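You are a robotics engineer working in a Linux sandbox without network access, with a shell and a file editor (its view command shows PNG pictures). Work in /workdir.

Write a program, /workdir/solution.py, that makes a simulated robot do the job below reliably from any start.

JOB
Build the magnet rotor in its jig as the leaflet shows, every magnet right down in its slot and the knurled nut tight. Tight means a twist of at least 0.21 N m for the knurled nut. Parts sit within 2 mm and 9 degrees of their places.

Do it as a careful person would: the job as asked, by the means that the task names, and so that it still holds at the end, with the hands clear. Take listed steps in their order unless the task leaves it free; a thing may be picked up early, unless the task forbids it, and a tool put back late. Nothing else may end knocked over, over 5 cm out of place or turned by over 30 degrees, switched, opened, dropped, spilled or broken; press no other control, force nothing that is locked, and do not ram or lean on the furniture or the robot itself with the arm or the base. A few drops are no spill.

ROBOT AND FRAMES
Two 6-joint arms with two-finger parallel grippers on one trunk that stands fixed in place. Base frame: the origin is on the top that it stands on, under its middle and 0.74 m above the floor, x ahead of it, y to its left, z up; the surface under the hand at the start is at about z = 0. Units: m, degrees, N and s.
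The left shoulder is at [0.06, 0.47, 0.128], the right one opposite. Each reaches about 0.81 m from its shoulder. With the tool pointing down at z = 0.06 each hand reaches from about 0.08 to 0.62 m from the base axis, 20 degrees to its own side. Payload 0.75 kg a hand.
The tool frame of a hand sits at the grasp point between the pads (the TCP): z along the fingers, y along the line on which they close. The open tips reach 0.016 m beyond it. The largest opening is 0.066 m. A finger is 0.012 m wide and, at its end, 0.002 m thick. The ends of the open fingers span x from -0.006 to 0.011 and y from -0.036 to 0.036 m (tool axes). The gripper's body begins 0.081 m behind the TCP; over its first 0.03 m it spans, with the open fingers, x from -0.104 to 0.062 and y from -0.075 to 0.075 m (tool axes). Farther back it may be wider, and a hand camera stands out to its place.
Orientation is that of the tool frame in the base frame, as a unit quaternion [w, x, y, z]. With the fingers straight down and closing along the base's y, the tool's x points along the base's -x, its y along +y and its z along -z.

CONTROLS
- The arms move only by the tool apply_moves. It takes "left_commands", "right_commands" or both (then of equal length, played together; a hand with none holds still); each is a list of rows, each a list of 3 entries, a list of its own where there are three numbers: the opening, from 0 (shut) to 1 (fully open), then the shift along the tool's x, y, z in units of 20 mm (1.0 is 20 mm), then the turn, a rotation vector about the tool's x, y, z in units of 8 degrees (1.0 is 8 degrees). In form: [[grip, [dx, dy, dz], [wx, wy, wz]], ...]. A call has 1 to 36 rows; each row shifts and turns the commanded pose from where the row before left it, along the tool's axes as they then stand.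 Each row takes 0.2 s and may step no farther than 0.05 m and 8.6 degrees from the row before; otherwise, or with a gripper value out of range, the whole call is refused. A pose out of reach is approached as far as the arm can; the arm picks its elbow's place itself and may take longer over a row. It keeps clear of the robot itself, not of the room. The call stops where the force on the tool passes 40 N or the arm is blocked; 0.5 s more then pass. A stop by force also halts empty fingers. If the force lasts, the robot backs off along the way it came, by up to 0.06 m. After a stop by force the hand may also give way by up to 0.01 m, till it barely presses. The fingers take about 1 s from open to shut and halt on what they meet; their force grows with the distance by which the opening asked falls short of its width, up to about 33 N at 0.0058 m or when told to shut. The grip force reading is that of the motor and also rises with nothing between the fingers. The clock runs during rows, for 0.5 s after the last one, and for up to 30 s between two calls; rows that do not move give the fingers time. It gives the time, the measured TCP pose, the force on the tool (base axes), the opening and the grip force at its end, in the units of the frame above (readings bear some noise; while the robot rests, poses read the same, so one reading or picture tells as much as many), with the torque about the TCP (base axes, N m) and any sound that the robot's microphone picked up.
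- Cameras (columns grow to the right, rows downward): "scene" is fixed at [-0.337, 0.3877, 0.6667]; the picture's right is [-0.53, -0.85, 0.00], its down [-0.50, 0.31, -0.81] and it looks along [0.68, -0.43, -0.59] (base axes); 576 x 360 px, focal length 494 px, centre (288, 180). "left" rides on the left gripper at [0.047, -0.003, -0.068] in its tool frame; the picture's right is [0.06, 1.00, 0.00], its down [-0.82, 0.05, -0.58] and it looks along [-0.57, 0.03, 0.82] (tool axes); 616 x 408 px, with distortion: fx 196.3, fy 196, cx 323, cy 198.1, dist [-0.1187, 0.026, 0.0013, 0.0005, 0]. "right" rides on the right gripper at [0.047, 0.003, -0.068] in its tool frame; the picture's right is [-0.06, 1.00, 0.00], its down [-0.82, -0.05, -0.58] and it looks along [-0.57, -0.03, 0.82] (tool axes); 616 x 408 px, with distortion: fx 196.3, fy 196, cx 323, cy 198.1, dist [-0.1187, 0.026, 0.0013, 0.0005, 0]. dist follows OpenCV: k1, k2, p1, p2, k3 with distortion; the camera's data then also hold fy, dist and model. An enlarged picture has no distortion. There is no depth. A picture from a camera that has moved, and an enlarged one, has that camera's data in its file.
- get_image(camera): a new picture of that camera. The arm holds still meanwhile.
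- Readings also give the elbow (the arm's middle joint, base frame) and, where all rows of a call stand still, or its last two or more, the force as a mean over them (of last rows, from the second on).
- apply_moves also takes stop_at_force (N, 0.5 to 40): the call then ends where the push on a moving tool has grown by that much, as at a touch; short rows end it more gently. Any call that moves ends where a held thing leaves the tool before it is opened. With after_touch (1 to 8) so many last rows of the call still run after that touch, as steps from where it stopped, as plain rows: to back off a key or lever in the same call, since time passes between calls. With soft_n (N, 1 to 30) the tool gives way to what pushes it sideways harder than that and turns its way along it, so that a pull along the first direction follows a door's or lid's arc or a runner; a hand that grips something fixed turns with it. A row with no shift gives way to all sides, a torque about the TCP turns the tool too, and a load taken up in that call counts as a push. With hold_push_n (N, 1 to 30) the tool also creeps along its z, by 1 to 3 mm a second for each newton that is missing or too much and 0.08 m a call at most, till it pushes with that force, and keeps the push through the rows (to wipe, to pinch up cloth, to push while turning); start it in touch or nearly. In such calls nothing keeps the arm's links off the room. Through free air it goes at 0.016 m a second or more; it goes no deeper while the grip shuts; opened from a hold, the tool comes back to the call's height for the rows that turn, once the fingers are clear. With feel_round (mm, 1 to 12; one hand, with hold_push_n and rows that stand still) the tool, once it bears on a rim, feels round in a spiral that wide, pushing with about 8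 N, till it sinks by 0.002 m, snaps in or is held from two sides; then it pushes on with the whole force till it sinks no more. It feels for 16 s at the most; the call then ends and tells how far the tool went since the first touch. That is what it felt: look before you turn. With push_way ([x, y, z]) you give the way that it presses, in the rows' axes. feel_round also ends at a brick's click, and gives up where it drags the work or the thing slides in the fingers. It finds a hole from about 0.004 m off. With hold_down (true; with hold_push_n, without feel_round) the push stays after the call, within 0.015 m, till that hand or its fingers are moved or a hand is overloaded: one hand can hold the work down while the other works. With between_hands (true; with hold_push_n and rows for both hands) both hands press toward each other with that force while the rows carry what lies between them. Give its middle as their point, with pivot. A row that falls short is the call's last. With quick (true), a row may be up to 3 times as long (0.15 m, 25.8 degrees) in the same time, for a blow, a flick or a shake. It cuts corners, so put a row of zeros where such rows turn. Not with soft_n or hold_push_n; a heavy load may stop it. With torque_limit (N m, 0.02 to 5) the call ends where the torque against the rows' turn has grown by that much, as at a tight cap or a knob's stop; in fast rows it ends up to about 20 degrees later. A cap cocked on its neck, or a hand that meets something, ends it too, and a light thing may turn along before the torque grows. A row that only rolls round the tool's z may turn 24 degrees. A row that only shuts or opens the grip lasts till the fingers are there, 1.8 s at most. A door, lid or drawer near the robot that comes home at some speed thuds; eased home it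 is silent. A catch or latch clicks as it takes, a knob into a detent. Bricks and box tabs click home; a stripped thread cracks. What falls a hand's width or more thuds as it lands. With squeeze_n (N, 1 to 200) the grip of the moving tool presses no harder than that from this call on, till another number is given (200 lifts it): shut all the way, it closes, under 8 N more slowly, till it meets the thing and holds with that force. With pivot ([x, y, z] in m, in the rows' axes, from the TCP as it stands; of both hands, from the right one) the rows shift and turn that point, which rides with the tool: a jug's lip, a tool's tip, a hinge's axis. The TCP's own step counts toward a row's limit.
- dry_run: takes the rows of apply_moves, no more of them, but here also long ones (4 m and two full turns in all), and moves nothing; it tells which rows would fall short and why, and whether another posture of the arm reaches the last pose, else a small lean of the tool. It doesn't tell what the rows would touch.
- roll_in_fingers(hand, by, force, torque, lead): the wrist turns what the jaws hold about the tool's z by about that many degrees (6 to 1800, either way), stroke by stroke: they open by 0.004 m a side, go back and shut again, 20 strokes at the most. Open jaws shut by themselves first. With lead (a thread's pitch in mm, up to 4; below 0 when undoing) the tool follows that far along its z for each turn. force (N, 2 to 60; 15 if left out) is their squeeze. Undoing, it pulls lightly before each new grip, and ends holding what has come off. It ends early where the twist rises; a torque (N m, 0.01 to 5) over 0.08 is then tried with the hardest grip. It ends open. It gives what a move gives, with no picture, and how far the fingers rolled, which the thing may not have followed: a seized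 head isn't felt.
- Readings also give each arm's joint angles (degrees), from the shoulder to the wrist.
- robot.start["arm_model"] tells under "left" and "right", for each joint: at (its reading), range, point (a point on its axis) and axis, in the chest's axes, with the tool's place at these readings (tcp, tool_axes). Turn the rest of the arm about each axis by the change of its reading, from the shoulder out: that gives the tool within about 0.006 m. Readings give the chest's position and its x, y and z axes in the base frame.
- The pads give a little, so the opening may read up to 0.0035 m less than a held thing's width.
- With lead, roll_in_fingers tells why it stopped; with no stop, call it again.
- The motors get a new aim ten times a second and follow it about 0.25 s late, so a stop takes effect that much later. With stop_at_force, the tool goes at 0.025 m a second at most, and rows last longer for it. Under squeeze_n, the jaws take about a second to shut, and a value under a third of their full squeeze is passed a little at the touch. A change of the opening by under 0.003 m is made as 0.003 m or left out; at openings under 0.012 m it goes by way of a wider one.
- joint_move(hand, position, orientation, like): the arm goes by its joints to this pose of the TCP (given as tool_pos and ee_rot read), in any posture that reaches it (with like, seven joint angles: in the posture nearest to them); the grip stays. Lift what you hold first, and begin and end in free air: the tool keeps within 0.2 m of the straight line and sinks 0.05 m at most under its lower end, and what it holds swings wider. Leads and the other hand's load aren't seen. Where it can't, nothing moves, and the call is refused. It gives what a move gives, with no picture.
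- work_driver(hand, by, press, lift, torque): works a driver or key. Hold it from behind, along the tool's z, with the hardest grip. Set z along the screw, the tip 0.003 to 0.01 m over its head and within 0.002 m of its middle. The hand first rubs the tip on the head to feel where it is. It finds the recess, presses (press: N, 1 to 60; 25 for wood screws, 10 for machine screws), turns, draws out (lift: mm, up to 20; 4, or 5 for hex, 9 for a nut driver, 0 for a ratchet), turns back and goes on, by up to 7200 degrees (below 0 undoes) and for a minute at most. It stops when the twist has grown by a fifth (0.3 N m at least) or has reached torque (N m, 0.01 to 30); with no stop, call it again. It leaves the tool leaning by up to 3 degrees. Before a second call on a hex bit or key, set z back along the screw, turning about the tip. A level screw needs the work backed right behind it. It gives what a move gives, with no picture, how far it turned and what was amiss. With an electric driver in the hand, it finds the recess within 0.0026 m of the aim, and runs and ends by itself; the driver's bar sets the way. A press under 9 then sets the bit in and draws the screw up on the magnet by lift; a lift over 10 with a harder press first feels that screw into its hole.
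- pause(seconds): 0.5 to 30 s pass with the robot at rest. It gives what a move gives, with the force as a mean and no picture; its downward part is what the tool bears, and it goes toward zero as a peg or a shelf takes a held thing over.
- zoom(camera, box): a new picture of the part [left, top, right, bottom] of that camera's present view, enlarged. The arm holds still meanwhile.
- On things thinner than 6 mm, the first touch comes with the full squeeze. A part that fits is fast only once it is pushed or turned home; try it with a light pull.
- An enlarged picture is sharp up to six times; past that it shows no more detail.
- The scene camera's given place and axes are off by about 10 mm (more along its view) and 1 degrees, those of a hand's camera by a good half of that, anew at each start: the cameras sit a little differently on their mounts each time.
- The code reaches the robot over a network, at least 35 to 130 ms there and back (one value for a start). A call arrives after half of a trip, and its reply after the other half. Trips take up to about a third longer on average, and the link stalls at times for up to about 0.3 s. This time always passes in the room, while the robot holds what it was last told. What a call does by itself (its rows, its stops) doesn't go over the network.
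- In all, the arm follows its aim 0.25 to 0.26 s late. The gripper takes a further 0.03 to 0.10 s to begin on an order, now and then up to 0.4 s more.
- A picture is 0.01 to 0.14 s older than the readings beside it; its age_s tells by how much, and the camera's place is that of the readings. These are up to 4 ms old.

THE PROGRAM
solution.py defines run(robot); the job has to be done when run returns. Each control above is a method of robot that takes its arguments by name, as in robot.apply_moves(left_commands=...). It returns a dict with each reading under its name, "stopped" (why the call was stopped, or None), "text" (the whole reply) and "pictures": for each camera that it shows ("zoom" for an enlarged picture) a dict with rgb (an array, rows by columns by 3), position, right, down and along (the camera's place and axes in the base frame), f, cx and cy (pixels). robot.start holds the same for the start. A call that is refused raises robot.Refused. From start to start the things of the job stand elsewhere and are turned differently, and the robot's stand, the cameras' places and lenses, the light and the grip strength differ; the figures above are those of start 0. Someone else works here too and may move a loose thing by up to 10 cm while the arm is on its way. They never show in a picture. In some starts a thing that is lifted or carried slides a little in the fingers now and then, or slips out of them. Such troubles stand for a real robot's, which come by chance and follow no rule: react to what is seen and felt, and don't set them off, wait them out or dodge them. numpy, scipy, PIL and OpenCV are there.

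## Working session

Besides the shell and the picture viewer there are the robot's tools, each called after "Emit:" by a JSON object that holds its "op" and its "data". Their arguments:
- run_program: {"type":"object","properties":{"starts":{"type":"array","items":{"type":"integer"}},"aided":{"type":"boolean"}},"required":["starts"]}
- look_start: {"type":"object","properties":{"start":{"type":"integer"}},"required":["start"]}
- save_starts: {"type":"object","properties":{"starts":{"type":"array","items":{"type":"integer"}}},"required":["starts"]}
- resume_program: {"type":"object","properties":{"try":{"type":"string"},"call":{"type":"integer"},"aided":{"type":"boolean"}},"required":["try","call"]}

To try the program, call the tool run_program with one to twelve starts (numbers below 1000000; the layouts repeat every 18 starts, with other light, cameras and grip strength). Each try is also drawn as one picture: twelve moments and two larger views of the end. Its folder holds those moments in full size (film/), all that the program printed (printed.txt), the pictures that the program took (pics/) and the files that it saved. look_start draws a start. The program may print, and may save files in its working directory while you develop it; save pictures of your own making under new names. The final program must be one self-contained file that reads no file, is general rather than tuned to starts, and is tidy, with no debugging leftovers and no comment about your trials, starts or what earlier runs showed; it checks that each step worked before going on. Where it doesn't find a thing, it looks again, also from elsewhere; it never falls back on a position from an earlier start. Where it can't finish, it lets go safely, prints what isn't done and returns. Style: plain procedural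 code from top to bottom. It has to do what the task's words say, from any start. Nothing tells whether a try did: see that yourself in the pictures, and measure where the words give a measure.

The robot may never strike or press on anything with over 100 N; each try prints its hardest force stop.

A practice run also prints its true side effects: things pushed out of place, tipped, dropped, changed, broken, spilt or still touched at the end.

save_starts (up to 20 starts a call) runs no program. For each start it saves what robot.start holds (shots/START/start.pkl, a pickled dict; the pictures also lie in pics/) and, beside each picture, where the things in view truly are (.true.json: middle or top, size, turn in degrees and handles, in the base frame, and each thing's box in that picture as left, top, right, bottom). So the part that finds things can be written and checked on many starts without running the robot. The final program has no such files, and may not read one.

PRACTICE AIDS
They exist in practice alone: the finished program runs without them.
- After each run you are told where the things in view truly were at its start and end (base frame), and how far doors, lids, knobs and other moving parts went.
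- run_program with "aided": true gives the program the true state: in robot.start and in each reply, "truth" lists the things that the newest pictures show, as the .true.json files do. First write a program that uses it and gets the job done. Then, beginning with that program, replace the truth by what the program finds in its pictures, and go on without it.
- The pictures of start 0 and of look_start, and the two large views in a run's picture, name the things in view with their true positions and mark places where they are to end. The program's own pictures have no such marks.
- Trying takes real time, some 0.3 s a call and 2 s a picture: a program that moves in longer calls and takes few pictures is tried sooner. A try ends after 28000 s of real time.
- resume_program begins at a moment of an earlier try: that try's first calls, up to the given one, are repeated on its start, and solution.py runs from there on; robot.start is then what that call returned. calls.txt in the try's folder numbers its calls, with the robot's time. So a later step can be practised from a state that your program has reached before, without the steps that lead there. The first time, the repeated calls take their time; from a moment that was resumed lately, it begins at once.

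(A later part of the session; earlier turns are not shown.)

```bash
cd /workdir/dev; cat s/i_steps.py
```

```text
# ---------------------------------------------------------------- stacking the parts on the jig

TRIALS = (0, 0, 1.5, -1.5, 0, 3, -3, 0)


def hover(arm, T, height):
    """Bring the fingertips so high over T."""
    if arm["halted"] or norm((tip_pose(arm) - at(z=height) @ T)[:3, 3]) > 12:
        if not travel(arm, at(z=height) @ T):
            raise Mishap("the hand didn't get to the jig")


def watch_post(arm, P):
    """A pose from which a hand's camera sees the jig from the side, clear of the other hand on its way down to P."""
    point, side, posts = apply(STATE["jig"], [0, 0, 105]), 1 if arm["hand"] == "left" else -1, []
    for distance, lean in ((300, 65), (320, 55), (360, 60)):
        for towards in side * np.arange(140, 59, -10):
            T = facing(arm, point, leaning(towards, lean) @ rz(towards) @ DOWN, distance)
            clear = min(min(gap(T, apply(over, hand_points(34))), gap(over, apply(T, hand_points(66))))
                        for over in (P, at(z=45) @ P, at(z=90) @ P))
            if clear > 12 and off_body(arm, T) > 50 and joints_for(arm, T) is not None:
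                there = norm((tip_pose(arm) - T)[:3, 3]) < 10
                posts.append((min(clear, 25) + abs(towards) / 2 + 20 * there, T))
    if not posts:
        raise Mishap("the " + arm["hand"] + " hand can't get a view of the jig")
    return max(posts, key=lambda post: post[0])[1]


def hover_watched(arm, T, height):
    """Hover over T with the other hand looking on."""
    post = watch_post(other(arm), T)
    if norm((tip_pose(other(arm)) - post)[:3, 3]) > 10:
        say("post", six(post))
        make_way(arm, T[:3, 3])
        hover(arm, T, height)
        travel(other(arm), post)
    hover(arm, T, height)


def socket_in(view, socket):
    """The pose of the jig or of the core as one picture shows it."""
    view = dict(view, covers=view["covers"] + moved(STATE["jig"] @ at(z=8), SHAFT["solids"]))
    T = snap(view, socket, [STATE[socket["name"]] @ rz(yaw) for yaw in range(-6, 7, 2)], 8)[0]
    T, share = fit([view], socket, T, [0.3, 0.3, 5, 2, 2, 2], reaches=(7, 5, 3, 2, 2))
    DEBUG(view, socket, T, share)
    trace("socket %.2f %.1f,%.1f,%.1f,%.1f" % (share, *six(inv(STATE[socket["name"]]) @ T)[2:]))
    if share < 0.35:
        raise Mishap("the " + socket["name"] + " isn't to be seen")
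    return T


def sight(arm, shape, H, socket):
    """Measure a held part and what it goes into with both hand cameras; gives the grip and the pose of the latter."""
    own, top = look_at(arm, shape, tip_pose(arm) @ H, 9), apply(STATE[socket["name"]], [0, 0, 68])
    across = with_fingers(look(other(arm), top, 66), arm)
    T = socket_in(look_at(arm, socket, STATE[socket["name"]], 2), socket)
    across["camera"] = T @ inv(socket_in(across, socket)) @ across["camera"]
    return in_hand(arm, shape, H, [own, across]), T


def feel_round(arm):
    """Press the held part lightly on the rim that holds it up and let the robot feel round for the hole."""
    send(arm, [arm["command"]] * 10, hold_push_n=6, feel_round=3, push_way=(-tip_pose(arm)[2, :3]).tolist())
    halt(*ARMS.values())


def insert(arm, T, entry, end, enough, feels=3):
    """One try at lowering the fingertips from the height entry over T to end; backs off unless they get low enough."""
    for tolerance in (0.5, 0.6, 0.7, 0.8):
        approach(arm, T, (entry + 14, entry + 8, entry + 3))
        trace("aim %.1f,%.1f" % tuple((tip_pose(arm) - T)[:2, 3]))
        if norm((tip_pose(arm) - T)[:2, 3]) < tolerance:
            break
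    lower(arm, T, [entry - 1.5])
    STATE["landing"] = (tip_pose(arm) - T)[:2, 3].clip(-1.5, 1.5)
    lower(arm, T, np.r_[np.arange(entry - 5.5, end + 2, -5.5), end])
    heights = [np.inf, tip_pose(arm)[2, 3] - T[2, 3]]
    for _ in range(feels):
        if enough < heights[-1] < heights[-2] - 3 and norm((tip_pose(arm) - T)[:2, 3]) < 4:
            feel_round(arm)
            heights.append(tip_pose(arm)[2, 3] - T[2, 3])
            say("felt", (tip_pose(arm) - T)[:3, 3])
    if heights[-1] <= enough and norm((tip_pose(arm) - T)[:2, 3]) < 3:
        say("peck ok")
        return True
    say("peck BLOCKED")
    move(arm, at(z=entry + 25) @ T, step=4, still=2)
    return False


def stack_on(arm, shape, H, goal, entry):
    """Put the held shaft into the jig, or another held part over the shaft."""
    make_way(arm, goal[:3, 3])
    aside = -0.5 * (goal @ inv(H))[:2, 2]
    for trial in TRIALS:
        if shape is SHAFT:
            hover_watched(arm, goal @ inv(H), entry + 20)
            H, jig = sight(arm, shape, H, JIG)
            done = insert(arm, at(*aside) @ jig @ inv(STATE["jig"]) @ goal @ at(trial / 4) @ inv(H), entry, -1.5, 12, 0)
            aside = (aside - STATE["landing"]) / 2
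        else:
            hover(arm, goal @ inv(H), entry + 25)
            H = in_hand(arm, shape, H, [look_at(arm, shape, tip_pose(arm) @ H, 9)])
            done = insert(arm, goal @ rz(trial) @ inv(H), entry, -0.8, 2.8)
        if done:
            return let_go(arm, 16)
    raise Mishap("the " + shape["name"] + " didn't go on")


def on_jig(shape, seat):
    """A part's pose if it is on the jig, at whatever height it hangs there."""
    views = views_round(middle_of(shape, seat) + [0, 0, 10], shape["radius"] + 22)
    if not views:
        raise Unfinished("no hand can get a view of the jig")
    for view in views:
        view["covers"] += STATE["built"]
    poses = [seat @ rz(yaw) for yaw in range(0, max(shape["period"], 1), 6)]
    T, score = search(views, shape, poses, corners_of((-1, 0, 1), (-1, 0, 1), np.arange(-1, 58, 0.5)), slack=1)
    trace("z %.1f" % (T - seat)[2, 3])
    T, share = fit(views, shape, T, [3, 3, 5, 2, 2, 1], reaches=(5, 3, 2, 2))
    for view in views:
        DEBUG(view, shape, T, share, "_onjig")
    say("on jig", shape["name"], "score %.2f share %.2f" % (score, share), six(inv(seat) @ T))
    return T if score > shape["seated"] else None


def clear_hands():
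    """Set down whatever is held and lift both hands clear."""
    for arm in ARMS.values():
        if arm["held"]:
            shape, H = arm["part"]
            try:
                set_down(arm, shape, H, rests_at(shape, turning_place(arm["hand"]), inv(H))[0][0])
            except Mishap as mishap:
                print("While setting down:", mishap)
        if not arm["held"]:
            set_grip(arm, arm["width"] + 12)
        arm["halted"], arm["lead"] = True, FRICTION.copy()
        rise(arm)


def stack(shape, height, entry):
    """Fetch a part and seat it at this height on the jig."""
    seat = STATE["jig"] @ at(z=height)
    goals = [seat @ rz(yaw) for yaw in range(0, 360, shape["period"] or 15)]
    T = locate(shape)
    for _ in range(6):
        try:
            arm, H, goal = fetch(shape, T, ["left", "right"], goals)
            stack_on(arm, shape, H, goal, entry)
        except Mishap as mishap:
            print("Trying again:", mishap)
            clear_hands()
        T = on_jig(shape, seat)
        if T is not None and T[2, 3] - height < 1.5 + 2 * (shape is not PLATE):
            return STATE["built"].extend(moved(seat, shape["solids"]))
        if T is None:
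            T = locate(shape, STATE["last seen"])
    raise Unfinished("the " + shape["name"] + " isn't in its place")


# ---------------------------------------------------------------- the magnets

def shades(view, points):
    """How light the points in sight are, in blue, which reflections of brass lack."""
    x, y = np.int32(np.round(pixels_of(view, points[in_sight(view, points)]))).T
    return np.float32(view["rgb"][y, x, 2])


def slot_state(shape, slot, views=None):
    """Whether a slot is filled, and whether something dark stands out over the core's face round it."""
    inside, beside = [], []
    for view in views or [look_at(arm, CORE, STATE["core"] @ at(z=15), 8) for arm in ARMS.values()]:
        view["covers"] += moved(STATE["jig"] @ at(z=8), SHAFT["solids"])
        core = socket_in(view, CORE)
        face = np.median(shades(view, apply(core, ring(27, 30)[:, :3])))
        inside.extend(shades(view, apply(core @ slot, corners_of((-4, -2, 0, 2, 4), (-0.7, 0.7), [30]))) / face)
        around = shades(view, apply(core @ slot, rectangle(0, 0, shape["width"] + 3, 8, 30, 8)[:, :3])) / face
        beside.append((around < 0.6).sum())
    say("slot %.2f" % np.median(inside), *beside)
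    return np.median(inside) > 0.28, min(beside) > 1 or max(beside) > 5


def put_magnet(arm, shape, H, slot):
    """Put the held magnet into a slot, given in the core's frame; True if it is then seen right down in it."""
    for trial in TRIALS:
        hover_watched(arm, STATE["core"] @ slot @ inv(H), 85)
        over, (H, core) = tip_pose(arm), sight(arm, shape, H, CORE)
        T, beside_shaft = core @ slot @ rz(trial) @ inv(H), shape is WIDE and arm["held"] < 6
        end = (82 if beside_shaft else 75) - T[2, 3]
        if insert(arm, T, 30, end, end + 2.8, 0 if beside_shaft else 3):
            break
    else:
        raise Mishap("the " + shape["name"] + " didn't go into its slot")
    let_go(arm, 4, 15)
    STATE["last seen"] = STATE["jig"]
    travel(arm, over)
    filled, proud = slot_state(shape, slot)
    if proud:
        set_grip(arm, 0)
        top = pose(T[:3, :3], apply(core @ slot, [0, 0, 31.5]))
        approach(arm, top, (40, 30))
        lower(arm, top, np.arange(24, -2, -5))
        travel(arm, over)
        filled, proud = slot_state(shape, slot)
    return filled and not proud


def fill_slot(shape, slot, in_tray):
    """Fetch a magnet from its place in the tray, or from wherever it has got to, and put it into a slot."""
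    T, goals = in_tray, [STATE["core"] @ slot @ rz(yaw) for yaw in (0, 180)]
    for _ in range(6):
        try:
            arm, H, goal = fetch(shape, T, ["right", "left"], goals)
            if put_magnet(arm, shape, H, inv(STATE["core"]) @ goal):
                return
        except Mishap as mishap:
            print("Trying again:", mishap)
            clear_hands()
        if slot_state(shape, slot, views_round(middle_of(CORE, STATE["core"] @ at(z=15)), 42, slope=30)) == (True, False):
            return
        shares = [measure(view, shape, in_tray, 5)[1] for view in views_round(middle_of(shape, in_tray), 30)]
        T = in_tray if min(shares, default=0) > 0.5 else locate(shape, STATE["last seen"])
    raise Unfinished("a " + shape["name"] + " isn't in its slot")


def fill_slots(shape, radius):
    """Put four magnets into the slots at this radius."""
    if not STATE["waiting"]:
        tray, STATE["core"] = locate(TRAY), STATE["jig"] @ at(z=39.5)
        STATE["waiting"] = [tray @ T for _, T in TRAY_SLOTS]
    for yaw in (0, 90, 180, 270):
        fill_slot(shape, rz(yaw) @ at(radius) @ rz(90), STATE["waiting"].pop(0))
        checkpoint("m%d_%d" % (radius, yaw))


# ---------------------------------------------------------------- the nut

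def grip_nut(arm, height, roll):
    """Grip the nut on the shaft from straight above, with the wrist at this roll."""
    tips = [STATE["jig"] @ at(z=height + 5.5) @ rz(yaw) @ DOWN @ at(1) for yaw in range(0, 360, 5)]
    options = [(T, joints_for(arm, T)) for T in tips]
    T = min((option for option in options if option[1] is not None), key=lambda option: abs(option[1][5] - roll))[0]
    for attempt in range(4):
        if attempt or norm((tip_pose(arm) - T)[:3, 3]) > 15:
            travel(arm, at(z=25) @ T)
            approach(arm, T, (12, 5))
        else:
            swing(arm, at(z=2) @ T)
        approach(arm, T, [0])
        miss = (tip_pose(arm) - T)[:3, 3]
        if norm(miss) < 4 + attempt:
            set_grip(arm, 0)
            say("nut grip", miss, (tip_pose(arm) - T)[:3, 3], "q5 %.0f w %.1f" % (np.degrees(arm["q"][5]), arm["width"]))
            if 26 < arm["width"] < 32:
                return
            set_grip(arm, 42)
        say("nut grip MISSED", miss)
    raise Unfinished("the fingers didn't get round the nut")


def turn_nut(arm, by, step, **options):
    """Turn the gripped nut clockwise about its axis, following the thread; False if it stopped early."""
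    axis, count = arm["command"] @ at(2.5), int(np.ceil(by / step))
    angles = by * np.arange(1, count + 1) / count
    return send(arm, [at(z=-angle / 240) @ axis @ rz(angle) @ at(-2.5) for angle in angles], **options)


def bear_on_nut(arm):
    """Turn slowly on against the nut's resistance, in which the fingers slip; gives the twist that they bear."""
    twists = []
    while len(twists) < 6 and (not twists or arm["width"] > 27.7):
        turn_nut(arm, 12, 1.5)
        twists.append(STATE["reply"]["left_moment"][2])
    say("twists", twists, arm["width"])
    return np.median(twists)


def screw_nut():
    """Run the nut down in long strokes, then draw it tight in slow ones."""
    arm, height, twists = ARMS["left"], 83, []
    del STATE["built"][-len(NUT["solids"]):]
    park(other(arm))
    set_grip(arm, 42)
    for _ in range(22):
        grip_nut(arm, height, 2.6)
        first = arm["q"][5]
        free = not twists and turn_nut(arm, 230, 8, torque_limit=0.13) and STATE["reply"]["left_moment"][2] < 0.13
        height = max(73.5, height - np.degrees(first - arm["q"][5]) / 240)
        say("turned %.0f height %.1f" % (np.degrees(first - arm["q"][5]), height), free, STATE["reply"]["left_moment"])
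        if not free:
            twists.append(bear_on_nut(arm))
            twists = twists if twists[-1] > 0.125 else []
        set_grip(arm, 42)
        if len(twists) == 5 or sum(twist > 0.27 for twist in twists) == 2:
            break
    rise(arm)
    T = on_jig(NUT, STATE["jig"] @ at(z=73.5))
    if len(twists) < 2 or T is None or abs(T[2, 3] - 73.5) > 2.5:
        raise Unfinished("the nut isn't down and tight")


# ---------------------------------------------------------------- the job

def prepare():
    """Find the jig, calibrate both arms on it and survey the table."""
    for hand in ("right", "left"):
        joint_move(ARMS[hand], PARK[hand])
    STATE["jig"] = find_jig(ARMS["left"])
    if STATE["jig"] is None:
        raise Unfinished("the jig wasn't found")
    for arm in ARMS.values():
        if not any(calibrate(arm, STATE["jig"]) for _ in range(3)):
            raise Unfinished("the " + arm["hand"] + " arm couldn't be calibrated")
        park(arm)
    STATE["jig"] = anchor(STATE["jig"])
    STATE["built"] += moved(STATE["jig"], JIG["solids"] + [solid(corners_of((-57, 57), (-42, 42), (-9, 8)))])
    survey()


STEPS = [("finding the jig", prepare, ()),
         ("the shaft", stack, (SHAFT, 8, 20)),
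         ("the lower plate", stack, (PLATE, 35.5, 56.5)),
         ("the core", stack, (CORE, 39.5, 52.5)),
         ("the wide magnets", fill_slots, (WIDE, 14)),
         ("the narrow magnets", fill_slots, (NARROW, 22.5)),
         ("the upper plate", stack, (PLATE, 69.5, 22.5)),
         ("the nut", stack, (NUT, 83, 9)),
         ("tightening the nut", screw_nut, ())]


def withdraw():
    """Leave nothing in the hands and take them well clear of the work."""
    try:
        clear_hands()
        for arm in ARMS.values():
            park(arm)
    except (Mishap, Unfinished, STATE["robot"].Refused) as trouble:
        print("The hands may not be clear:", trouble)


def run(robot):
    set_up(robot)
    for count, (_, step, arguments) in enumerate(STEPS):
        STATE["failed grips"] = []
        try:
            step(*arguments)
        except (Mishap, Unfinished, robot.Refused) as trouble:
            withdraw()
            return print(f"Stopped: {trouble}. Not done: {', '.join(name for name, _, _ in STEPS[count:])}.")
    withdraw()
    print("The rotor is built and the nut is tight.")
```

```bash
cd /workdir/dev; cat s/g_find.py
```

```text
# ---------------------------------------------------------------- finding the parts

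CARRY = 135
FLOOR = corners_of(range(-150, 600, 3), range(-500, 700, 3), [0])
PARK = {"left": at(170, 390, 200) @ rz(-90) @ DOWN, "right": at(170, -390, 200) @ rz(90) @ DOWN}


def rise(arm, height=CARRY):
    """Lift the hand straight up, drawing it in where it would run out of reach."""
    here = tip_pose(arm)
    inward = unit((apply(arm["chest"], arm["points"][0]) - here[:3, 3]) * [1, 1, 0])
    if here[2, 3] < height - 5:
        any(move(arm, at(*inward * by) @ at(z=height - here[2, 3]) @ here, still=0) for by in (0, 15, 40))
    if arm["halted"] and tip_pose(arm)[2, 3] > CARRY - 30:
        joint_move(arm, arm["command"])


def travel(arm, T):
    """Go to T over all that stands on the table."""
    rise(arm)
    if not swing(arm, at(z=max(0, CARRY - T[2, 3])) @ T, still=1 + (T[2, 3] >= CARRY)):
        return False
    return T[2, 3] >= CARRY or move(arm, T, still=2)


def park(arm):
    if norm(tip_pose(arm)[:3, 3] - PARK[arm["hand"]][:3, 3]) > 40:
        travel(arm, PARK[arm["hand"]])


def other(arm):
    return ARMS["left" if arm["hand"] == "right" else "right"]


def make_way(arm, point):
    """Park the other arm unless it keeps well to its own side of a point."""
    aside = apply(tip_pose(other(arm)), hand_points(66))[:, 1] - point[1]
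    if (aside * (1 if arm["hand"] == "right" else -1)).min() < 190:
        park(other(arm))


def visit(arm, point, distance, leans):
    """Go to the nearest lookout on a point, with the first of these leans that is in reach."""
    for lean in leans:
        options = lookouts(arm, point, [distance], [lean], CARRY)
        if options:
            return travel(arm, min(options, key=lambda option: abs(option[1] - arm["q"]).max()
                                   + max(0, abs(option[1][5]) - 2))[0])
    return False


def shown(view, colour, points):
    """The colour map's values at those points that are in sight, and which these are."""
    seen = np.flatnonzero(in_sight(view, points))
    x, y = np.int32(pixels_of(view, points[seen]) / 3).T
    return colour_map(view, colour, 3)[y, x], seen


def mark_bare(views):
    """Note where these pictures show the bare table and where they show something else."""
    bare = np.zeros(len(FLOOR), bool)
    for view in views:
        values, seen = shown(view, "table", FLOOR)
        bare[seen] |= values > 0
        STATE["bare"][seen] = bare[seen]


def survey():
    """Picture the whole work area from above with both hand cameras, from other places each time."""
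    views, aside = [], (0, -40, 40)[STATE["surveys"] % 3]
    for hand, rows in (("right", (-260, -100)), ("left", (60, 220, 380, 520))):
        arm = ARMS[hand]
        park(other(arm))
        rise(arm)
        set_grip(arm, 66)
        for i, y in enumerate(rows):
            for x in (90, 250, 410)[::(-1) ** i]:
                point = [x + aside / 2, y + aside, 0]
                if norm((point - apply(arm["chest"], arm["points"][0]))[:2]) > 120:
                    if visit(arm, point, 320, (0, 15, 30, 45)):
                        views.append(look(arm, point, 130))
                        DEBUG(views[-1], None, None, tag="survey")
    STATE.update(views=views, surveys=STATE["surveys"] + 1, taken=[])
    mark_bare(views)


def under(shape, T, margin):
    """Which points of the table lie under a part or within a margin round it."""
    sides = ConvexHull(apply(T, shape["corners"])[:, :2]).equations
    return (FLOOR[:, :2] @ sides[:, :2].T + sides[:, 2]).max(1) < margin


def free_room(without=False):
    """A function of points: how far each is from the nearest place where the table isn't bare."""
    bare = cv2.medianBlur(np.uint8(STATE["bare"] | without).reshape(250, 400), 3)
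    room = 3 * cv2.distanceTransform(bare, cv2.DIST_L2, 3)
    return lambda points: room[tuple(np.clip(np.int32((points - FLOOR[0])[:, :2] / 3 + 0.5), 0, [249, 399]).T)]


def views_round(place, radius, distance=220, slope=42, count=2):
    """Pictures of a place from several sides."""
    arm, views = ARMS["left" if place[1] > -20 else "right"], []
    park(other(arm))
    options = lookouts(arm, place, [distance], (15, 30, 45), CARRY)

    def cost(option):
        ray = apply(option[0], arm["mount"][:3, 3]) - place
        alike = sum(max(0, 1.5 * slope - angle_between(ray, view["camera"][:3, 3] - place)) for view in views)
        return abs(angle_between(ray, [0, 0, 1]) - slope) + alike + 6 * abs(option[1] - arm["q"]).max()
    while options and len(views) < count:
        if travel(arm, options.pop(int(np.argmin([cost(option) for option in options])))[0]):
            views.append(look(arm, place, radius))
    return views


def tilt_of(T):
    return angle_between(T[:3, 2], [0, 0, 1])


def leans(T):
    return 5 < tilt_of(T) < 175


def bottom_of(shape, T):
    return apply(T, shape["corners"])[:, 2].min()


def about_middle(shape, T, turn):
    return at(*middle_of(shape, T)) @ turn @ at(*-middle_of(shape, T)) @ T


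def rest_poses(shape, fallen, step):
    """The ways in which a part may lie, with its middle over the origin."""
    poses, period = [], max(shape["period"], 1)
    for tilt in shape["tilts"] + shape["fallen"] * fallen:
        for yaw in range(0, 360 if tilt % 180 else period, step):
            for spin in range(0, period, max(45, 2 * step)) if tilt and "width" in shape else [0]:
                T = rz(yaw) @ rx(tilt) @ rz(spin) @ at(z=-shape["height"] / 2)
                poses.append(at(z=shape["raised"] * (not fallen) - bottom_of(shape, T)) @ T)
    return poses


def best_rest(views, shape, place, fallen, reach, step, shrink):
    """The pose round a place that the pictures agree on best, and its score."""
    across = np.arange(-reach, reach + 1, 1.5)
    shifts = corners_of(across, across, np.arange(-3, 22 if fallen else 4, 1.5))
    found = [search(views, shape, [at(*place[:2]) @ rest], shifts, shrink, 1) for rest in rest_poses(shape, fallen, step)]
    return sorted(found, key=lambda one: 0.02 * leans(one[0]) - one[1])


def candidates(views, shape, fallen):
    """Where some pictures show things like this part, the likeliest first."""
    poses, spacing, hits = rest_poses(shape, fallen, 2 * shape["step"]), 3 * shape["reach"], []
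    grid = corners_of(range(-40, 600, spacing), range(-420, 680, spacing), [middle_of(shape, poses[0])[2]])
    for view in views:
        busy = cv2.dilate(cv2.blur(colour_map(view, shape["colour"], 3), (3, 3)), np.ones((spacing // 2,) * 2)) > 0.2
        near = grid[in_sight(view, grid)]
        for place, (x, y) in zip(near, np.int32(pixels_of(view, near) / 3)):
            if busy[y, x]:
                hits.append(snap(view, shape, [at(*place[:2]) @ rest for rest in poses], 0.55 * spacing, True))
    places, found = [], []
    for T, _ in sorted(hits, key=lambda hit: -hit[1]):
        place = middle_of(shape, T)
        seeing = [view for view in views if in_sight(view, apply(T, shape["corners"])).mean() > 0.7]
        if seeing and is_loose(shape, T) and len(places) < 20 and all(norm((place - p)[:2]) > 12 for p in places):
            places.append(place)
            T, score = best_rest(seeing, shape, place, fallen, shape["reach"], shape["step"], 3)[0]
            found.append((T, score * len(seeing) / (len(seeing) + 0.2)))
    found = sorted((one for one in found if is_loose(shape, one[0])), key=lambda one: -one[1])
    say("candidates", shape["name"], *["%.2f(%d,%d,%d t%d)" % (s, *middle_of(shape, T), tilt_of(T)) for T, s in found[:5]])
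    return found


def is_loose(shape, T):
    """Whether a pose lies within the work area and clear of the mast and of what is built."""
    place = middle_of(shape, T)
    floor = STATE["bare"][norm((FLOOR - place)[:, :2], axis=1) < 75]
    return (place[0] > -30 and norm(place[:2]) > 62 and floor.sum() > 100
            and within(np.vstack([apply(T, shape["corners"]), [place] * 9]), STATE["built"], 2).mean() < 0.06
            and all(norm(place - middle_of(WIDE, slot)) > 9 for slot in STATE["waiting"]))


def identify(views, shape, place, fallen, reach):
    """Fit a part round a place to close pictures; gives its pose, its score and the share of edges that match."""
    found, nudges = [], corners_of(*[np.arange(-3, 3.1, 1.0)] * 3)
    starts = [T for T, _ in best_rest(views, shape, place, fallen, reach, 2 * shape["step"] // 3, 5)[:3]]
    for T in starts + [starts[0] @ slip for slip in shape["slips"]]:
        for size in (10, 5):
            poses = [T] + [T @ rz(spin) for spin in range(0, shape["period"] * (shape["colour"] == "grey"), 2 * size)]
            if leans(T):
                poses += [about_middle(shape, T, twist(np.r_[np.radians(turn), 0, 0, 0]))
                          for turn in corners_of(*[(-size, 0, size)] * 3)]
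            else:
                poses += [T @ rz(spin) for spin in (-size, -size / 2, size / 2, size) if shape["period"]]
            T, score = search(views, shape, poses, nudges, 3, 1)
        found.append((score - 0.02 * leans(T), T))
    score, T = max(found, key=lambda one: one[0])
    views = [dict(view, camera=T @ inv(snap(view, shape, [T], 2, shrink=2)[0]) @ view["camera"]) for view in views]
    if shape is SHAFT and not leans(T):
        T = max((T @ rz(spin) for spin in range(0, 180, 5)),
                key=lambda P: sum(snap(view, SHOULDER, [P], 1.5, shrink=1)[1] for view in views))
    tilt = 6 if leans(T) else 0.03
    T, share = fit(views, shape, T, [tilt, tilt, 6, 1, 1, 1], frame=at(*middle_of(shape, T)), reaches=(5, 3, 2, 2))
    for view in views:
        DEBUG(view, shape, T, share)
    return T, score, share


def measure(view, shape, T, reach):
    """Fit a part that rests near T to one picture; gives its pose and the share of its edges that match."""
    spins = (-6, -3, 0, 3, 6) if shape["period"] and not leans(T) else [0]
    spread = [0.03, 0.03, 1 if leans(T) else 10, 20, 20, 0.05 if shape is SHAFT or "width" in shape else 2]
    if "width" in shape and not leans(T) and T[2, 3] > 2:
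        view = dict(view, covers=view["covers"] + moved(T, [solid(drum(150, -20, 10.8))]))
        shape = dict(shape, body=[shape["corners"].clip([-99, -99, 11])])
    T = snap(view, shape, [T @ rz(spin) for spin in spins], reach, True)[0]
    T, share = fit([view], shape, T, spread, frame=at(*middle_of(shape, T)))
    DEBUG(view, shape, T, share)
    return T, share


def confirm(shape, place, fallen):
    """Look closely at a likely place; gives the pose of what is most like the part and its score over a sure one."""
    for _ in range(2):
        views = views_round(place, shape["radius"] + shape["reach"] + 5)
        if not views:
            return None, 0
        T, score, share = identify(views, shape, place, fallen, shape["reach"] + 3)
        say("confirm", shape["name"], middle_of(shape, T), "tilt %.0f score %.2f share %.2f" % (tilt_of(T), score, share))
        if norm((middle_of(shape, T) - place)[:2]) < 14 or score < 0.7 * shape["sure"]:
            break
        place = middle_of(shape, T)
    if "width" in shape and identify(views, WIDE if shape is NARROW else NARROW, middle_of(shape, T), fallen, 6)[1] > score:
        return None, 0
    for level in (0, shape["raised"]):
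        T = at(z=(level - bottom_of(shape, T)) * (abs(level - bottom_of(shape, T)) < 3.5)) @ T
    propped = "width" in shape and 15 < tilt_of(T) % 90 < 75
    return T, score / shape["sure"] * (0.55 + 0.6 * share - 0.15 * propped) * is_loose(shape, T)


def locate(shape, near=None):
    """Find a loose part: where it was last seen and round there, else in the survey, else in new surveys."""
    best = None, 0.8
    for attempt in range(0 if near is not None else 1, 5):
        fallen = near is not None or attempt > 2
        if attempt == 0:
            places = [middle_of(shape, near)]
        else:
            if attempt > 1:
                survey()
            views = STATE["views"]
            if attempt == 1 and near is not None:
                views = views_round(near[:3, 3], 150, 300, 22, 3)
                mark_bare(views)
            places = [middle_of(shape, T) for T, score in candidates(views, shape, fallen) if score > 0.4 * shape["sure"]]
            places = [place for place in places if views is not STATE["views"]
                      or all(norm((place - taken)[:2]) > 20 for taken in STATE["taken"])][:attempt + 1]
        for place in places:
            T, sureness = confirm(shape, place, fallen)
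            if sureness > 1:
                return T
            best = max(best, (T, sureness), key=lambda one: one[1])
    if best[0] is None:
        raise Unfinished("the " + shape["name"] + " wasn't found")
    return best[0]
```

```bash
cd /workdir/dev; cat s/h_handle.py
```

```text
# ---------------------------------------------------------------- planning grips

def opening_for(width, low=False):
    """How far to open for a grip; more narrowly round a part that lies low, among other things."""
    return min(66, width + 10 if low else max(34, width + 14))


def off_rotor(P, opening):
    """How far the hand keeps from what stands on the jig, on its way in to P and straight up from there."""
    hand = np.vstack([finger_points(opening, range(0, 96, 12), slant) for slant in (0.1, 0.46)]
                     + [corners_of((30, 60), (-20, 20), [-73]), corners_of(range(-108, 73, 20), range(-75, 76, 25), [-96])])
    points = np.vstack([apply(T, hand) for T in (P, P @ at(z=-22), P @ at(z=-45), at(z=20) @ P, at(z=45) @ P)])
    out, height = norm((points - STATE["jig"][:3, 3])[:, :2], axis=1), points[:, 2]
    tiers = [(29, 74), (14, 92)] if len(STATE["built"]) > 2 else [(21, 28)]
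    return min(np.maximum(out - radius, height - top).min() for radius, top in tiers)


def strain(arm, P, opening, room):
    """How awkward it is to work with the fingertips at P, having come from above; inf where it can't be done."""
    points = apply(P, hand_points(opening))
    if points[24:, 2].min() < 5 or off_body(arm, P) < 30:
        return np.inf
    cost = (angle_between(P[:3, 2], [0, 0, -1]) / 30) ** 2 + max(0, 70 - off_body(arm, P)) / 5
    cost += max(0, forwardmost(P) - max(P[0, 3] + 20, STATE["jig"][0, 3] + 70)) / 5
    cost += 2 * (np.clip(1 - room(points) / 8, 0, 1) * np.clip(1 - points[:, 2] / 45, 0, 1))[:24].sum()
    cost += 12 * (np.clip(1 - room(points) / 15, 0, 1) * np.clip((45 - points[:, 2]) / 15, 0, 1))[24:].sum()
    if 30 < norm((P - STATE["jig"])[:2, 3]) < 190:
        cost += max(0, 10 - off_rotor(P, opening)) ** 2 / 2
    for T in (P, at(z=max(25, CARRY - P[2, 3])) @ P):
        q = joints_for(arm, T)
        if q is None:
            return np.inf
        cost += max(0, abs(np.degrees(q[2]) - 97) - 47) / 10 + 5 * max(0, abs(q[5]) - 2.6) + 3 * max(0, q[4] - 2)
    back = P @ at(z=-55)
    if P[2, 2] > -0.99 and any(joints_for(arm, at(z=lift) @ back, q) is None for lift in (0, max(0, CARRY - back[2, 3]))):
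        return np.inf
    return cost


def grips_on(shape, T):
    """The grips that a part offers where it lies: its pose, the fingertips' pose in its frame, the width, a cost."""
    found, floor = [], min(3, bottom_of(shape, T))
    for T in [T] + [T @ at(z=shape["height"]) @ rx(180)] * (shape["two_ended"] and tilt_of(T) > 60):
        for yaw, width, cost in shape["grips"]:
            for tilt in range(-180, 180, 5):
                P = T @ at(z=shape["grip_height"]) @ rz(yaw) @ ry(tilt) @ DOWN @ at(z=3)
                lift = max(0, floor + 1 - apply(P, corners_of((-5, 5), (-width / 2, width / 2), [0]))[:, 2].min())
                if P[2, 2] < -0.5 and abs(P[2, 1]) < 0.5 and lift < 4.5:
                    found.append((T, inv(T) @ at(z=lift) @ P, width, cost + 40 * P[2, 1] ** 2))
    return found


def plan(shape, T, hands, goals_for):
    """The easiest way to take a part and bring it to one of the goals that goals_for lists for a grip."""
    room, starts, ends, best = free_room(under(shape, T, 7)), [], {}, (np.inf,)
    low = middle_of(shape, T)[2] < 14
    for rank, arm in enumerate(ARMS[hand] for hand in hands):
        for T, G, width, cost in grips_on(shape, T):
            goals = [(goal, extra) for goal, extra in goals_for(G) if (goal @ G)[2, 2] < -0.5]
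            if goals:
                cost += 2 * rank + 10 * sum(turn_size(T @ G, P) < 25 for P in STATE["failed grips"])
                starts.append((cost + strain(arm, T @ G, opening_for(width, low), room), arm, T, G, width, goals))
    for cost, arm, T, G, width, goals in sorted(starts, key=lambda start: start[0]):
        for goal, extra in goals:
            if cost + extra < best[0]:
                key = arm["hand"], *np.round(goal @ G, 2).flat
                if key not in ends:
                    ends[key] = strain(arm, goal @ G, width + 10, room)
                best = min(best, (cost + extra + ends[key], arm, T, G, width, goal), key=lambda option: option[0])
    return best


def turning_place(hand):
    """A bare spot, turned so that the hand can lean far to both sides there."""
    room, spots = free_room(), corners_of(range(60, 400, 30), range(-80, 520, 30), [0])
    best = np.inf, None
    for spot in spots[np.argsort(-room(spots))[:(room(spots) > 35).sum()]]:
        for yaw in range(0, 360, 30):
            cost = max(0, 70 - room(spot[None])[0]) / 5
            for lean in (-50, 40, 0):
                if cost < best[0]:
                    cost += strain(ARMS[hand], at(*spot) @ rz(yaw) @ at(z=10) @ ry(lean) @ DOWN, 44, room)
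            best = min(best, (cost, at(*spot) @ rz(yaw)), key=lambda option: option[0])
    if best[1] is None:
        raise Unfinished("there is no room to turn a part over")
    say("turning place", best[0], six(best[1]))
    return best[1]


def rests_at(shape, place, G, urge=1 / 3):
    """How a part in the grip G can be set down at a turning place, each degree from upright costing the urge."""
    spin = np.degrees(np.arctan2(-G[0, 1], G[1, 1]))
    rests = [(ry(tilt) @ rz(-spin) @ at(z=-shape["height"] / 2), abs(tilt) * urge)
             for tilt in ((0,) if shape is PLATE else (0, 90, -90, 180) if shape is NUT else (0, 90, -90))]
    return [(place @ at(z=-bottom_of(shape, T)) @ T, cost) for T, cost in rests]


# ---------------------------------------------------------------- taking and setting down

def take(arm, shape, T, G, width, leeway):
    """Take a part from where it lies; gives its pose in the fingertips' frame."""
    STATE["last seen"] = T
    make_way(arm, T[:3, 3])
    rise(arm)
    set_grip(arm, opening_for(width))
    back, far = -(T @ G)[:3, 2], 75 if shape is SHAFT else 45
    if not travel(arm, at(*far * back) @ T @ G):
        STATE["failed grips"].append(T @ G)
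        raise Mishap("the hand didn't get to the " + shape["name"])
    for reach, stages in ((12 if "width" in shape else 22, [far - 22]), (3, [15, 6])):
        seen, share = measure(look_at(arm, shape, T, reach + 3), shape, T, reach)
        if share < 0.4:
            raise Mishap("the " + shape["name"] + " isn't where it was")
        T = STATE["last seen"] = seen
        if len(stages) > 1 and middle_of(shape, T)[2] < 14:
            set_grip(arm, opening_for(width, True))
        free = approach(arm, T @ G, stages, back)
        if not free:
            break
    trace("at6 %.1f" % norm((tip_pose(arm) - T @ G)[:3, 3] - 6 * back))
    free = free and norm((tip_pose(arm) - T @ G)[:3, 3] - 6 * back) < 4.5 and approach(arm, T @ G, [0], back)
    if free and norm((tip_pose(arm) - T @ G)[:3, 3]) > 2.5:
        free = approach(arm, T @ G, [15, 6, 0], back)
    miss = (inv(T @ G) @ tip_pose(arm))[:3, 3]
    if not free or norm(miss) > 4:
        STATE["failed grips"].append(T @ G)
        move(arm, at(*far * back) @ T @ G, step=8)
        raise Mishap("the fingers didn't get round the " + shape["name"])
    set_grip(arm, 0)
    send(arm, [arm["command"]] * 2)
    say("shut", miss, "w %.1f" % arm["width"])
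    if not max(width / 2, width - 4.6) < arm["width"] < width + leeway:
        STATE["failed grips"].append(T @ G)
        raise Mishap("the fingers missed the " + shape["name"])
    H = at(-miss[0], 0, -miss[2]) @ inv(G)
    arm["held"], arm["load"], arm["part"] = width, 0.5 * (shape is CORE), (shape, H)
    STATE["taken"].append(middle_of(shape, T))
    if bottom_of(shape, T) < 2:
        STATE["bare"] |= under(shape, T, 6)
    move(arm, at(z=25) @ tip_pose(arm), step=5, still=0)
    return H


def in_hand(arm, shape, H, views):
    """Measure how a part sits in the fingers, where it may have shifted, slid down or swivelled."""
    tip, found = tip_pose(arm), []
    ray = unit((middle_of(shape, H) - arm["mount"][:3, 3]) * [1, 0, 1])
    ways = np.array([ray, np.cross(ray, [0, 1, 0]), [0, 1, 0]])
    swivel_shows = len(views) > 1 or shape is not SHAFT
    spread = [*np.multiply(shape["play"], [1, 1 if swivel_shows else 0.02, 1]), 3, 0.5, 3]
    cases = [(2, 3, 3, 0, 0), (0, 3, 3, 0.4, 0.06), (10, 12, 8, 0, 0.08)][:2 + swivel_shows]
    for depth, swivel, across, slide, doubt in cases:
        poses = [at(z=-down) @ tip @ at(*by * ray) @ ry(angle) @ H
                 for down in np.arange(0, slide * shape["height"] + 1, 2) for by in range(-depth, depth + 1, 2)
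                 for angle in (range(-swivel, swivel + 1, 3) if swivel_shows else [0])]
        shifts = corners_of([-0.7, 0, 0.7], np.arange(-across, across, 0.3), [-0.4, 0, 0.4]) @ ways @ tip[:3, :3].T
        T, score = search(views, shape, poses, shifts)
        T, share = fit(views, shape, T, spread, frame=tip, reaches=(7, 5, 3, 2, 2))
        found.append((score + 0.3 * share - doubt / len(views), T, share))
    trace("/".join("%.2f" % one[0] for one in found))
    _, T, share = max(found, key=lambda one: one[0])
    for view in views:
        DEBUG(view, shape, T, share, "_held")
    say("in hand", shape["name"], "%.2f" % share, six(inv(tip) @ T @ inv(H)))
    arm["part"] = shape, inv(tip) @ T if share > 0.35 else H
    return arm["part"][1]


def let_go(arm, by, back=25):
    """Open by so much and draw the fingers away along their own direction."""
    width, arm["held"], arm["load"] = arm["held"] or arm["width"], 0, 0
    set_grip(arm, width + by)
    move(arm, tip_pose(arm) @ at(z=-back), step=5, still=0)


def lower(arm, T, heights):
    """Go down over T through these heights; False as soon as something holds the hand up."""
    for height in heights:
        move(arm, at(z=height) @ T, step=3)
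        trace("%.0f:%.1f,%.1f,%.1f" % (height, *(tip_pose(arm) - at(z=height) @ T)[:3, 3]))
        if tip_pose(arm)[2, 3] - T[2, 3] - max(height, 0) > 4:
            return False
    return True


def set_down(arm, shape, H, goal):
    """Stand a held part on the table."""
    make_way(arm, goal[:3, 3])
    if not travel(arm, at(z=35) @ goal @ inv(H)):
        raise Mishap("the hand didn't get to the bare spot")
    H = in_hand(arm, shape, H, [look_at(arm, shape, tip_pose(arm) @ H, 9)])
    approach(arm, goal @ inv(H), (18, 7))
    lower(arm, goal @ inv(H), (3, -0.7))
    STATE["last seen"] = goal
    let_go(arm, 14, 55 if shape is SHAFT else 30)


def goals_in_grip(shape, G, goals):
    """The goals on the jig with a cost for a grip that the camera sees end on; none if the grip doesn't serve."""
    if G[2, 2] > -0.6 or shape is SHAFT and abs(G[1, 1]) < 0.99:
        return []
    return [(goal, max(0, np.degrees(np.arctan2(G[2, 0], -G[2, 2])) - shape["most_tilt"]) / 3) for goal in goals]


def fetch(shape, T, hands, goals):
    """Take a part so that it can go to one of the goals, setting it down and turning it first if need be."""
    for count in range(6):
        cost, *choice = plan(shape, T, hands, lambda G: goals_in_grip(shape, G, goals))
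        direct = cost < 40 and (tilt_of(T) < 60 or "width" in shape)
        if not direct:
            place = turning_place(hands[0])
            cost, *choice = plan(shape, T, ARMS, lambda G: rests_at(shape, place, G, 1 / 3 if count else 1 / 9))
        if not choice:
            raise Unfinished("the " + shape["name"] + " lies out of reach")
        arm, T, G, width, goal = choice
        say("plan", shape["name"], arm["hand"], direct, "cost %.1f w %.1f" % (cost, width), six(T @ G @ DOWN), six(goal @ G @ DOWN))
        H = take(arm, shape, T, G, width, 0.3 if direct and shape is SHAFT else 3.5 + (shape is SHAFT))
        if direct:
            return arm, H, goal
        set_down(arm, shape, H, goal)
        T = locate(shape, goal)
    raise Unfinished("the " + shape["name"] + " couldn't be turned upright")
```

```bash
cd /workdir/dev; cat dg.py | head -30; grep -n "" /workdir/runs/059_start291/out.txt 2>/dev/null | tail -60 | cut -c1-220 || ls /workdir
```

```text
import sys,re,glob
# dg.py RUN [from-call to-call]  digest
d=glob.glob('/workdir/runs/%s*'%sys.argv[1])[0];a,b=(int(sys.argv[2]),int(sys.argv[3])) if len(sys.argv)>2 else (0,1e9);n=0;o=''
for l in open(d+'/out.txt'):
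    m=re.match(r'^\[(\d+) \d+s\]',l);n=int(m[1]) if m else n
    l=re.sub(' +',' ',re.sub(r'^\[\d+ \d+s\]','',l).strip());l=re.sub(r'(\d)\.\d\d\b(?=[ \]])',lambda m:m[0],l)
    if not a<=n<=b or re.search(r'post|turning place|CHECKP|calibrated|^socket|^aim|^z |^at6|^[-\d./]+$|^3:|felt',l):continue
    l=re.sub(r'\[([-\d. ]+)\]',lambda m:'['+' '.join('%.0f'%float(x) for x in re.findall(r'-?\d+\.\d+',m[1]))+']',l)
    if l.startswith('on jig'):l='jig '+l.split()[-9] if 0 else 'onjig '+re.search(r'score (\S+)',l)[1]
    if l.startswith('in hand'):l='held '+l.split(None,3)[3]
    if l.startswith('candidates'):l=' '.join(l.split()[:8])
    o+=('\n%d '%n if re.match('plan|=====|DROP|candid',l) else '; ')+l[:130]
print(o)
71:[308 585s] plan wide magnet right True cost 18.4 w 18.9 [  0.32 -45.00   0.81 332.98 -104.27  25.89] [  0.31 -45.00   0.76 287.10  99.89  61.38]
72:     at6 0.9
73:[319 602s] shut [ -0.55   0.58   0.47] w 17.7
74:[320 604s] post [132.41 -48.19  76.45 101.84 233.09 254.20]
75:Trying again: the hand didn't get to the jig
76:[325 614s] turning place 64.96627278749004 [  0.00   0.00  30.00  90.00 -80.00   0.00]
77:     1.54/1.45/1.46
78:[328 621s] in hand wide magnet 1.00 [  0.10  -5.44   0.06   1.03  -0.01  -0.36]
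79:     3:-0.1,0.9,0.7 -1:-0.1,0.9,0.3 socket 0.96 -1.5,0.4,-0.6,1.7 socket 0.95 -1.2,-0.3,0.5,0.9
80:[342 648s] slot 0.02 0 0
81:[351 670s] confirm wide magnet [ 91.69 -79.93  13.75] tilt 0 score 1.13 share 0.63
82:[351 670s] plan wide magnet left True cost 8.1 w 18.9 [-32.64  -8.65 -147.22  90.59 -80.56  21.16] [-38.79  -0.27 -174.97 283.71  99.85  60.78]
83:     at6 1.0
84:[363 694s] shut [ -0.07   0.46   0.50] w 17.7
85:[364 696s] post [-132.41 -48.19 -76.45 101.78 -46.60 274.16]
86:     socket 0.97 -1.4,-0.4,0.1,0.8 socket 0.91 -1.4,-1.1,0.5,2.5 1.03/1.00/1.01
87:[371 709s] in hand wide magnet 0.40 [  1.31  -5.99   0.78   0.38  -0.59   0.92]
88:  [call 383 apply_moves stopped: stopped in row 10 (left hand): the held thing left the tool; the commanded pose is now the measured one]
89:Trying again: the part left the fingers
90:     aim 0.2,0.5 aim 0.7,-0.0 aim -0.6,0.0 28:-0.6,0.0,1.3 24:0.1,-0.3,4.9 socket 0.93 -2.0,0.6,0.4,0.9 socket 0.86 -2.5,0.7,-0.0,0.5
91:[393 749s] slot 0.18 4 11
92:[403 778s] confirm wide magnet [307.61  99.66  32.42] tilt 43 score 0.61 share 0.36
93:[407 787s] confirm wide magnet [306.24 112.21  15.25] tilt 84 score 0.74 share 0.51
94:[413 799s] candidates wide magnet 0.81(526,16,36 t30) 0.78(541,0,19 t30) 0.77(127,331,10 t30) 0.74(215,187,13 t60) 0.74(530,60,30 t30)
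95:[418 826s] confirm wide magnet [513.50  17.31  43.36] tilt 24 score 0.81 share 0.28
96:[457 892s] candidates wide magnet 0.79(527,18,30 t30) 0.75(339,361,10 t30) 0.72(532,64,29 t0) 0.67(217,188,10 t60) 0.66(522,200,27 t60)
97:[462 933s] confirm wide magnet [514.17  17.43  42.53] tilt 32 score 0.80 share 0.32
98:[466 946s] confirm wide magnet [340.01 355.07  14.22] tilt 83 score 0.69 share 0.29
99:[471 965s] confirm wide magnet [513.51  62.36  34.24] tilt 0 score 0.54 share 0.30
100:[508 1027s] candidates wide magnet 0.72(339,359,15 t60) 0.72(520,24,37 t30) 0.70(219,189,17 t90) 0.67(519,200,37 t30) 0.66(217,185,15 t60)
101:[512 1059s] confirm wide magnet [338.89 357.66  21.75] tilt 61 score 0.68 share 0.30
102:[516 1077s] confirm wide magnet [500.69  24.03   9.95] tilt 70 score 0.79 share 0.61
103:[520 1086s] confirm wide magnet [496.60  17.23  15.48] tilt 57 score 0.75 share 0.60
104:[524 1099s] confirm wide magnet [214.13 192.73  15.71] tilt 64 score 0.61 share 0.37
105:[528 1111s] confirm wide magnet [519.31 223.91  16.56] tilt 58 score 0.82 share 0.58
106:[532 1120s] confirm wide magnet [510.08 230.17  34.10] tilt 62 score 0.90 share 0.48
107:[568 1178s] candidates wide magnet 0.81(338,359,24 t60) 0.71(531,11,21 t30) 0.71(523,196,31 t30) 0.70(519,21,37 t30) 0.65(516,204,35 t60)
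108:[572 1215s] confirm wide magnet [335.27 361.20  15.82] tilt 26 score 0.71 share 0.38
109:[577 1233s] confirm wide magnet [513.50  17.54  44.09] tilt 30 score 0.80 share 0.27
110:[581 1244s] confirm wide magnet [501.42  27.59  10.74] tilt 73 score 0.77 share 0.73
111:[585 1257s] confirm wide magnet [514.13 218.25  19.42] tilt 52 score 0.87 share 0.51
112:[589 1268s] confirm wide magnet [520.20 232.33  21.59] tilt 62 score 1.06 share 0.40
113:[593 1281s] confirm wide magnet [498.23  24.32  13.73] tilt 59 score 0.78 share 0.71
114:[597 1291s] confirm wide magnet [503.16  13.82  10.36] tilt 77 score 0.76 share 0.37
115:[601 1302s] confirm wide magnet [517.26 227.91  23.66] tilt 59 score 0.88 share 0.64
116:[605 1311s] confirm wide magnet [510.63 229.54  33.49] tilt 65 score 0.90 share 0.49
117:Traceback (most recent call last):
118:  File "solution.py", line 1805, in run
119:    step(*arguments);checkpoint('s%d'%i)
120:    ~~~~^^^^^^^^^^^^
121:  File "solution.py", line 1624, in fill_slots
122:    fill_slot(shape, rz(yaw) @ at(radius) @ rz(90), STATE["waiting"].pop(0))
123:    ~~~~~~~~~^^^^^^^^^^^^^^^^^^^^^^^^^^^^^^^^^^^^^^^^^^^^^^^^^^^^^^^^^^^^^^^
124:  File "solution.py", line 1614, in fill_slot
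125:    T = in_tray if min(shares, default=0) > 0.5 else locate(shape, STATE["last seen"])
126:                                                     ~~~~~~^^^^^^^^^^^^^^^^^^^^^^^^^^^
127:  File "solution.py", line 1164, in locate
128:    raise Unfinished("the " + shape["name"] + " wasn't found")
129:<run_path>.Unfinished: the wide magnet wasn't found
130:
```

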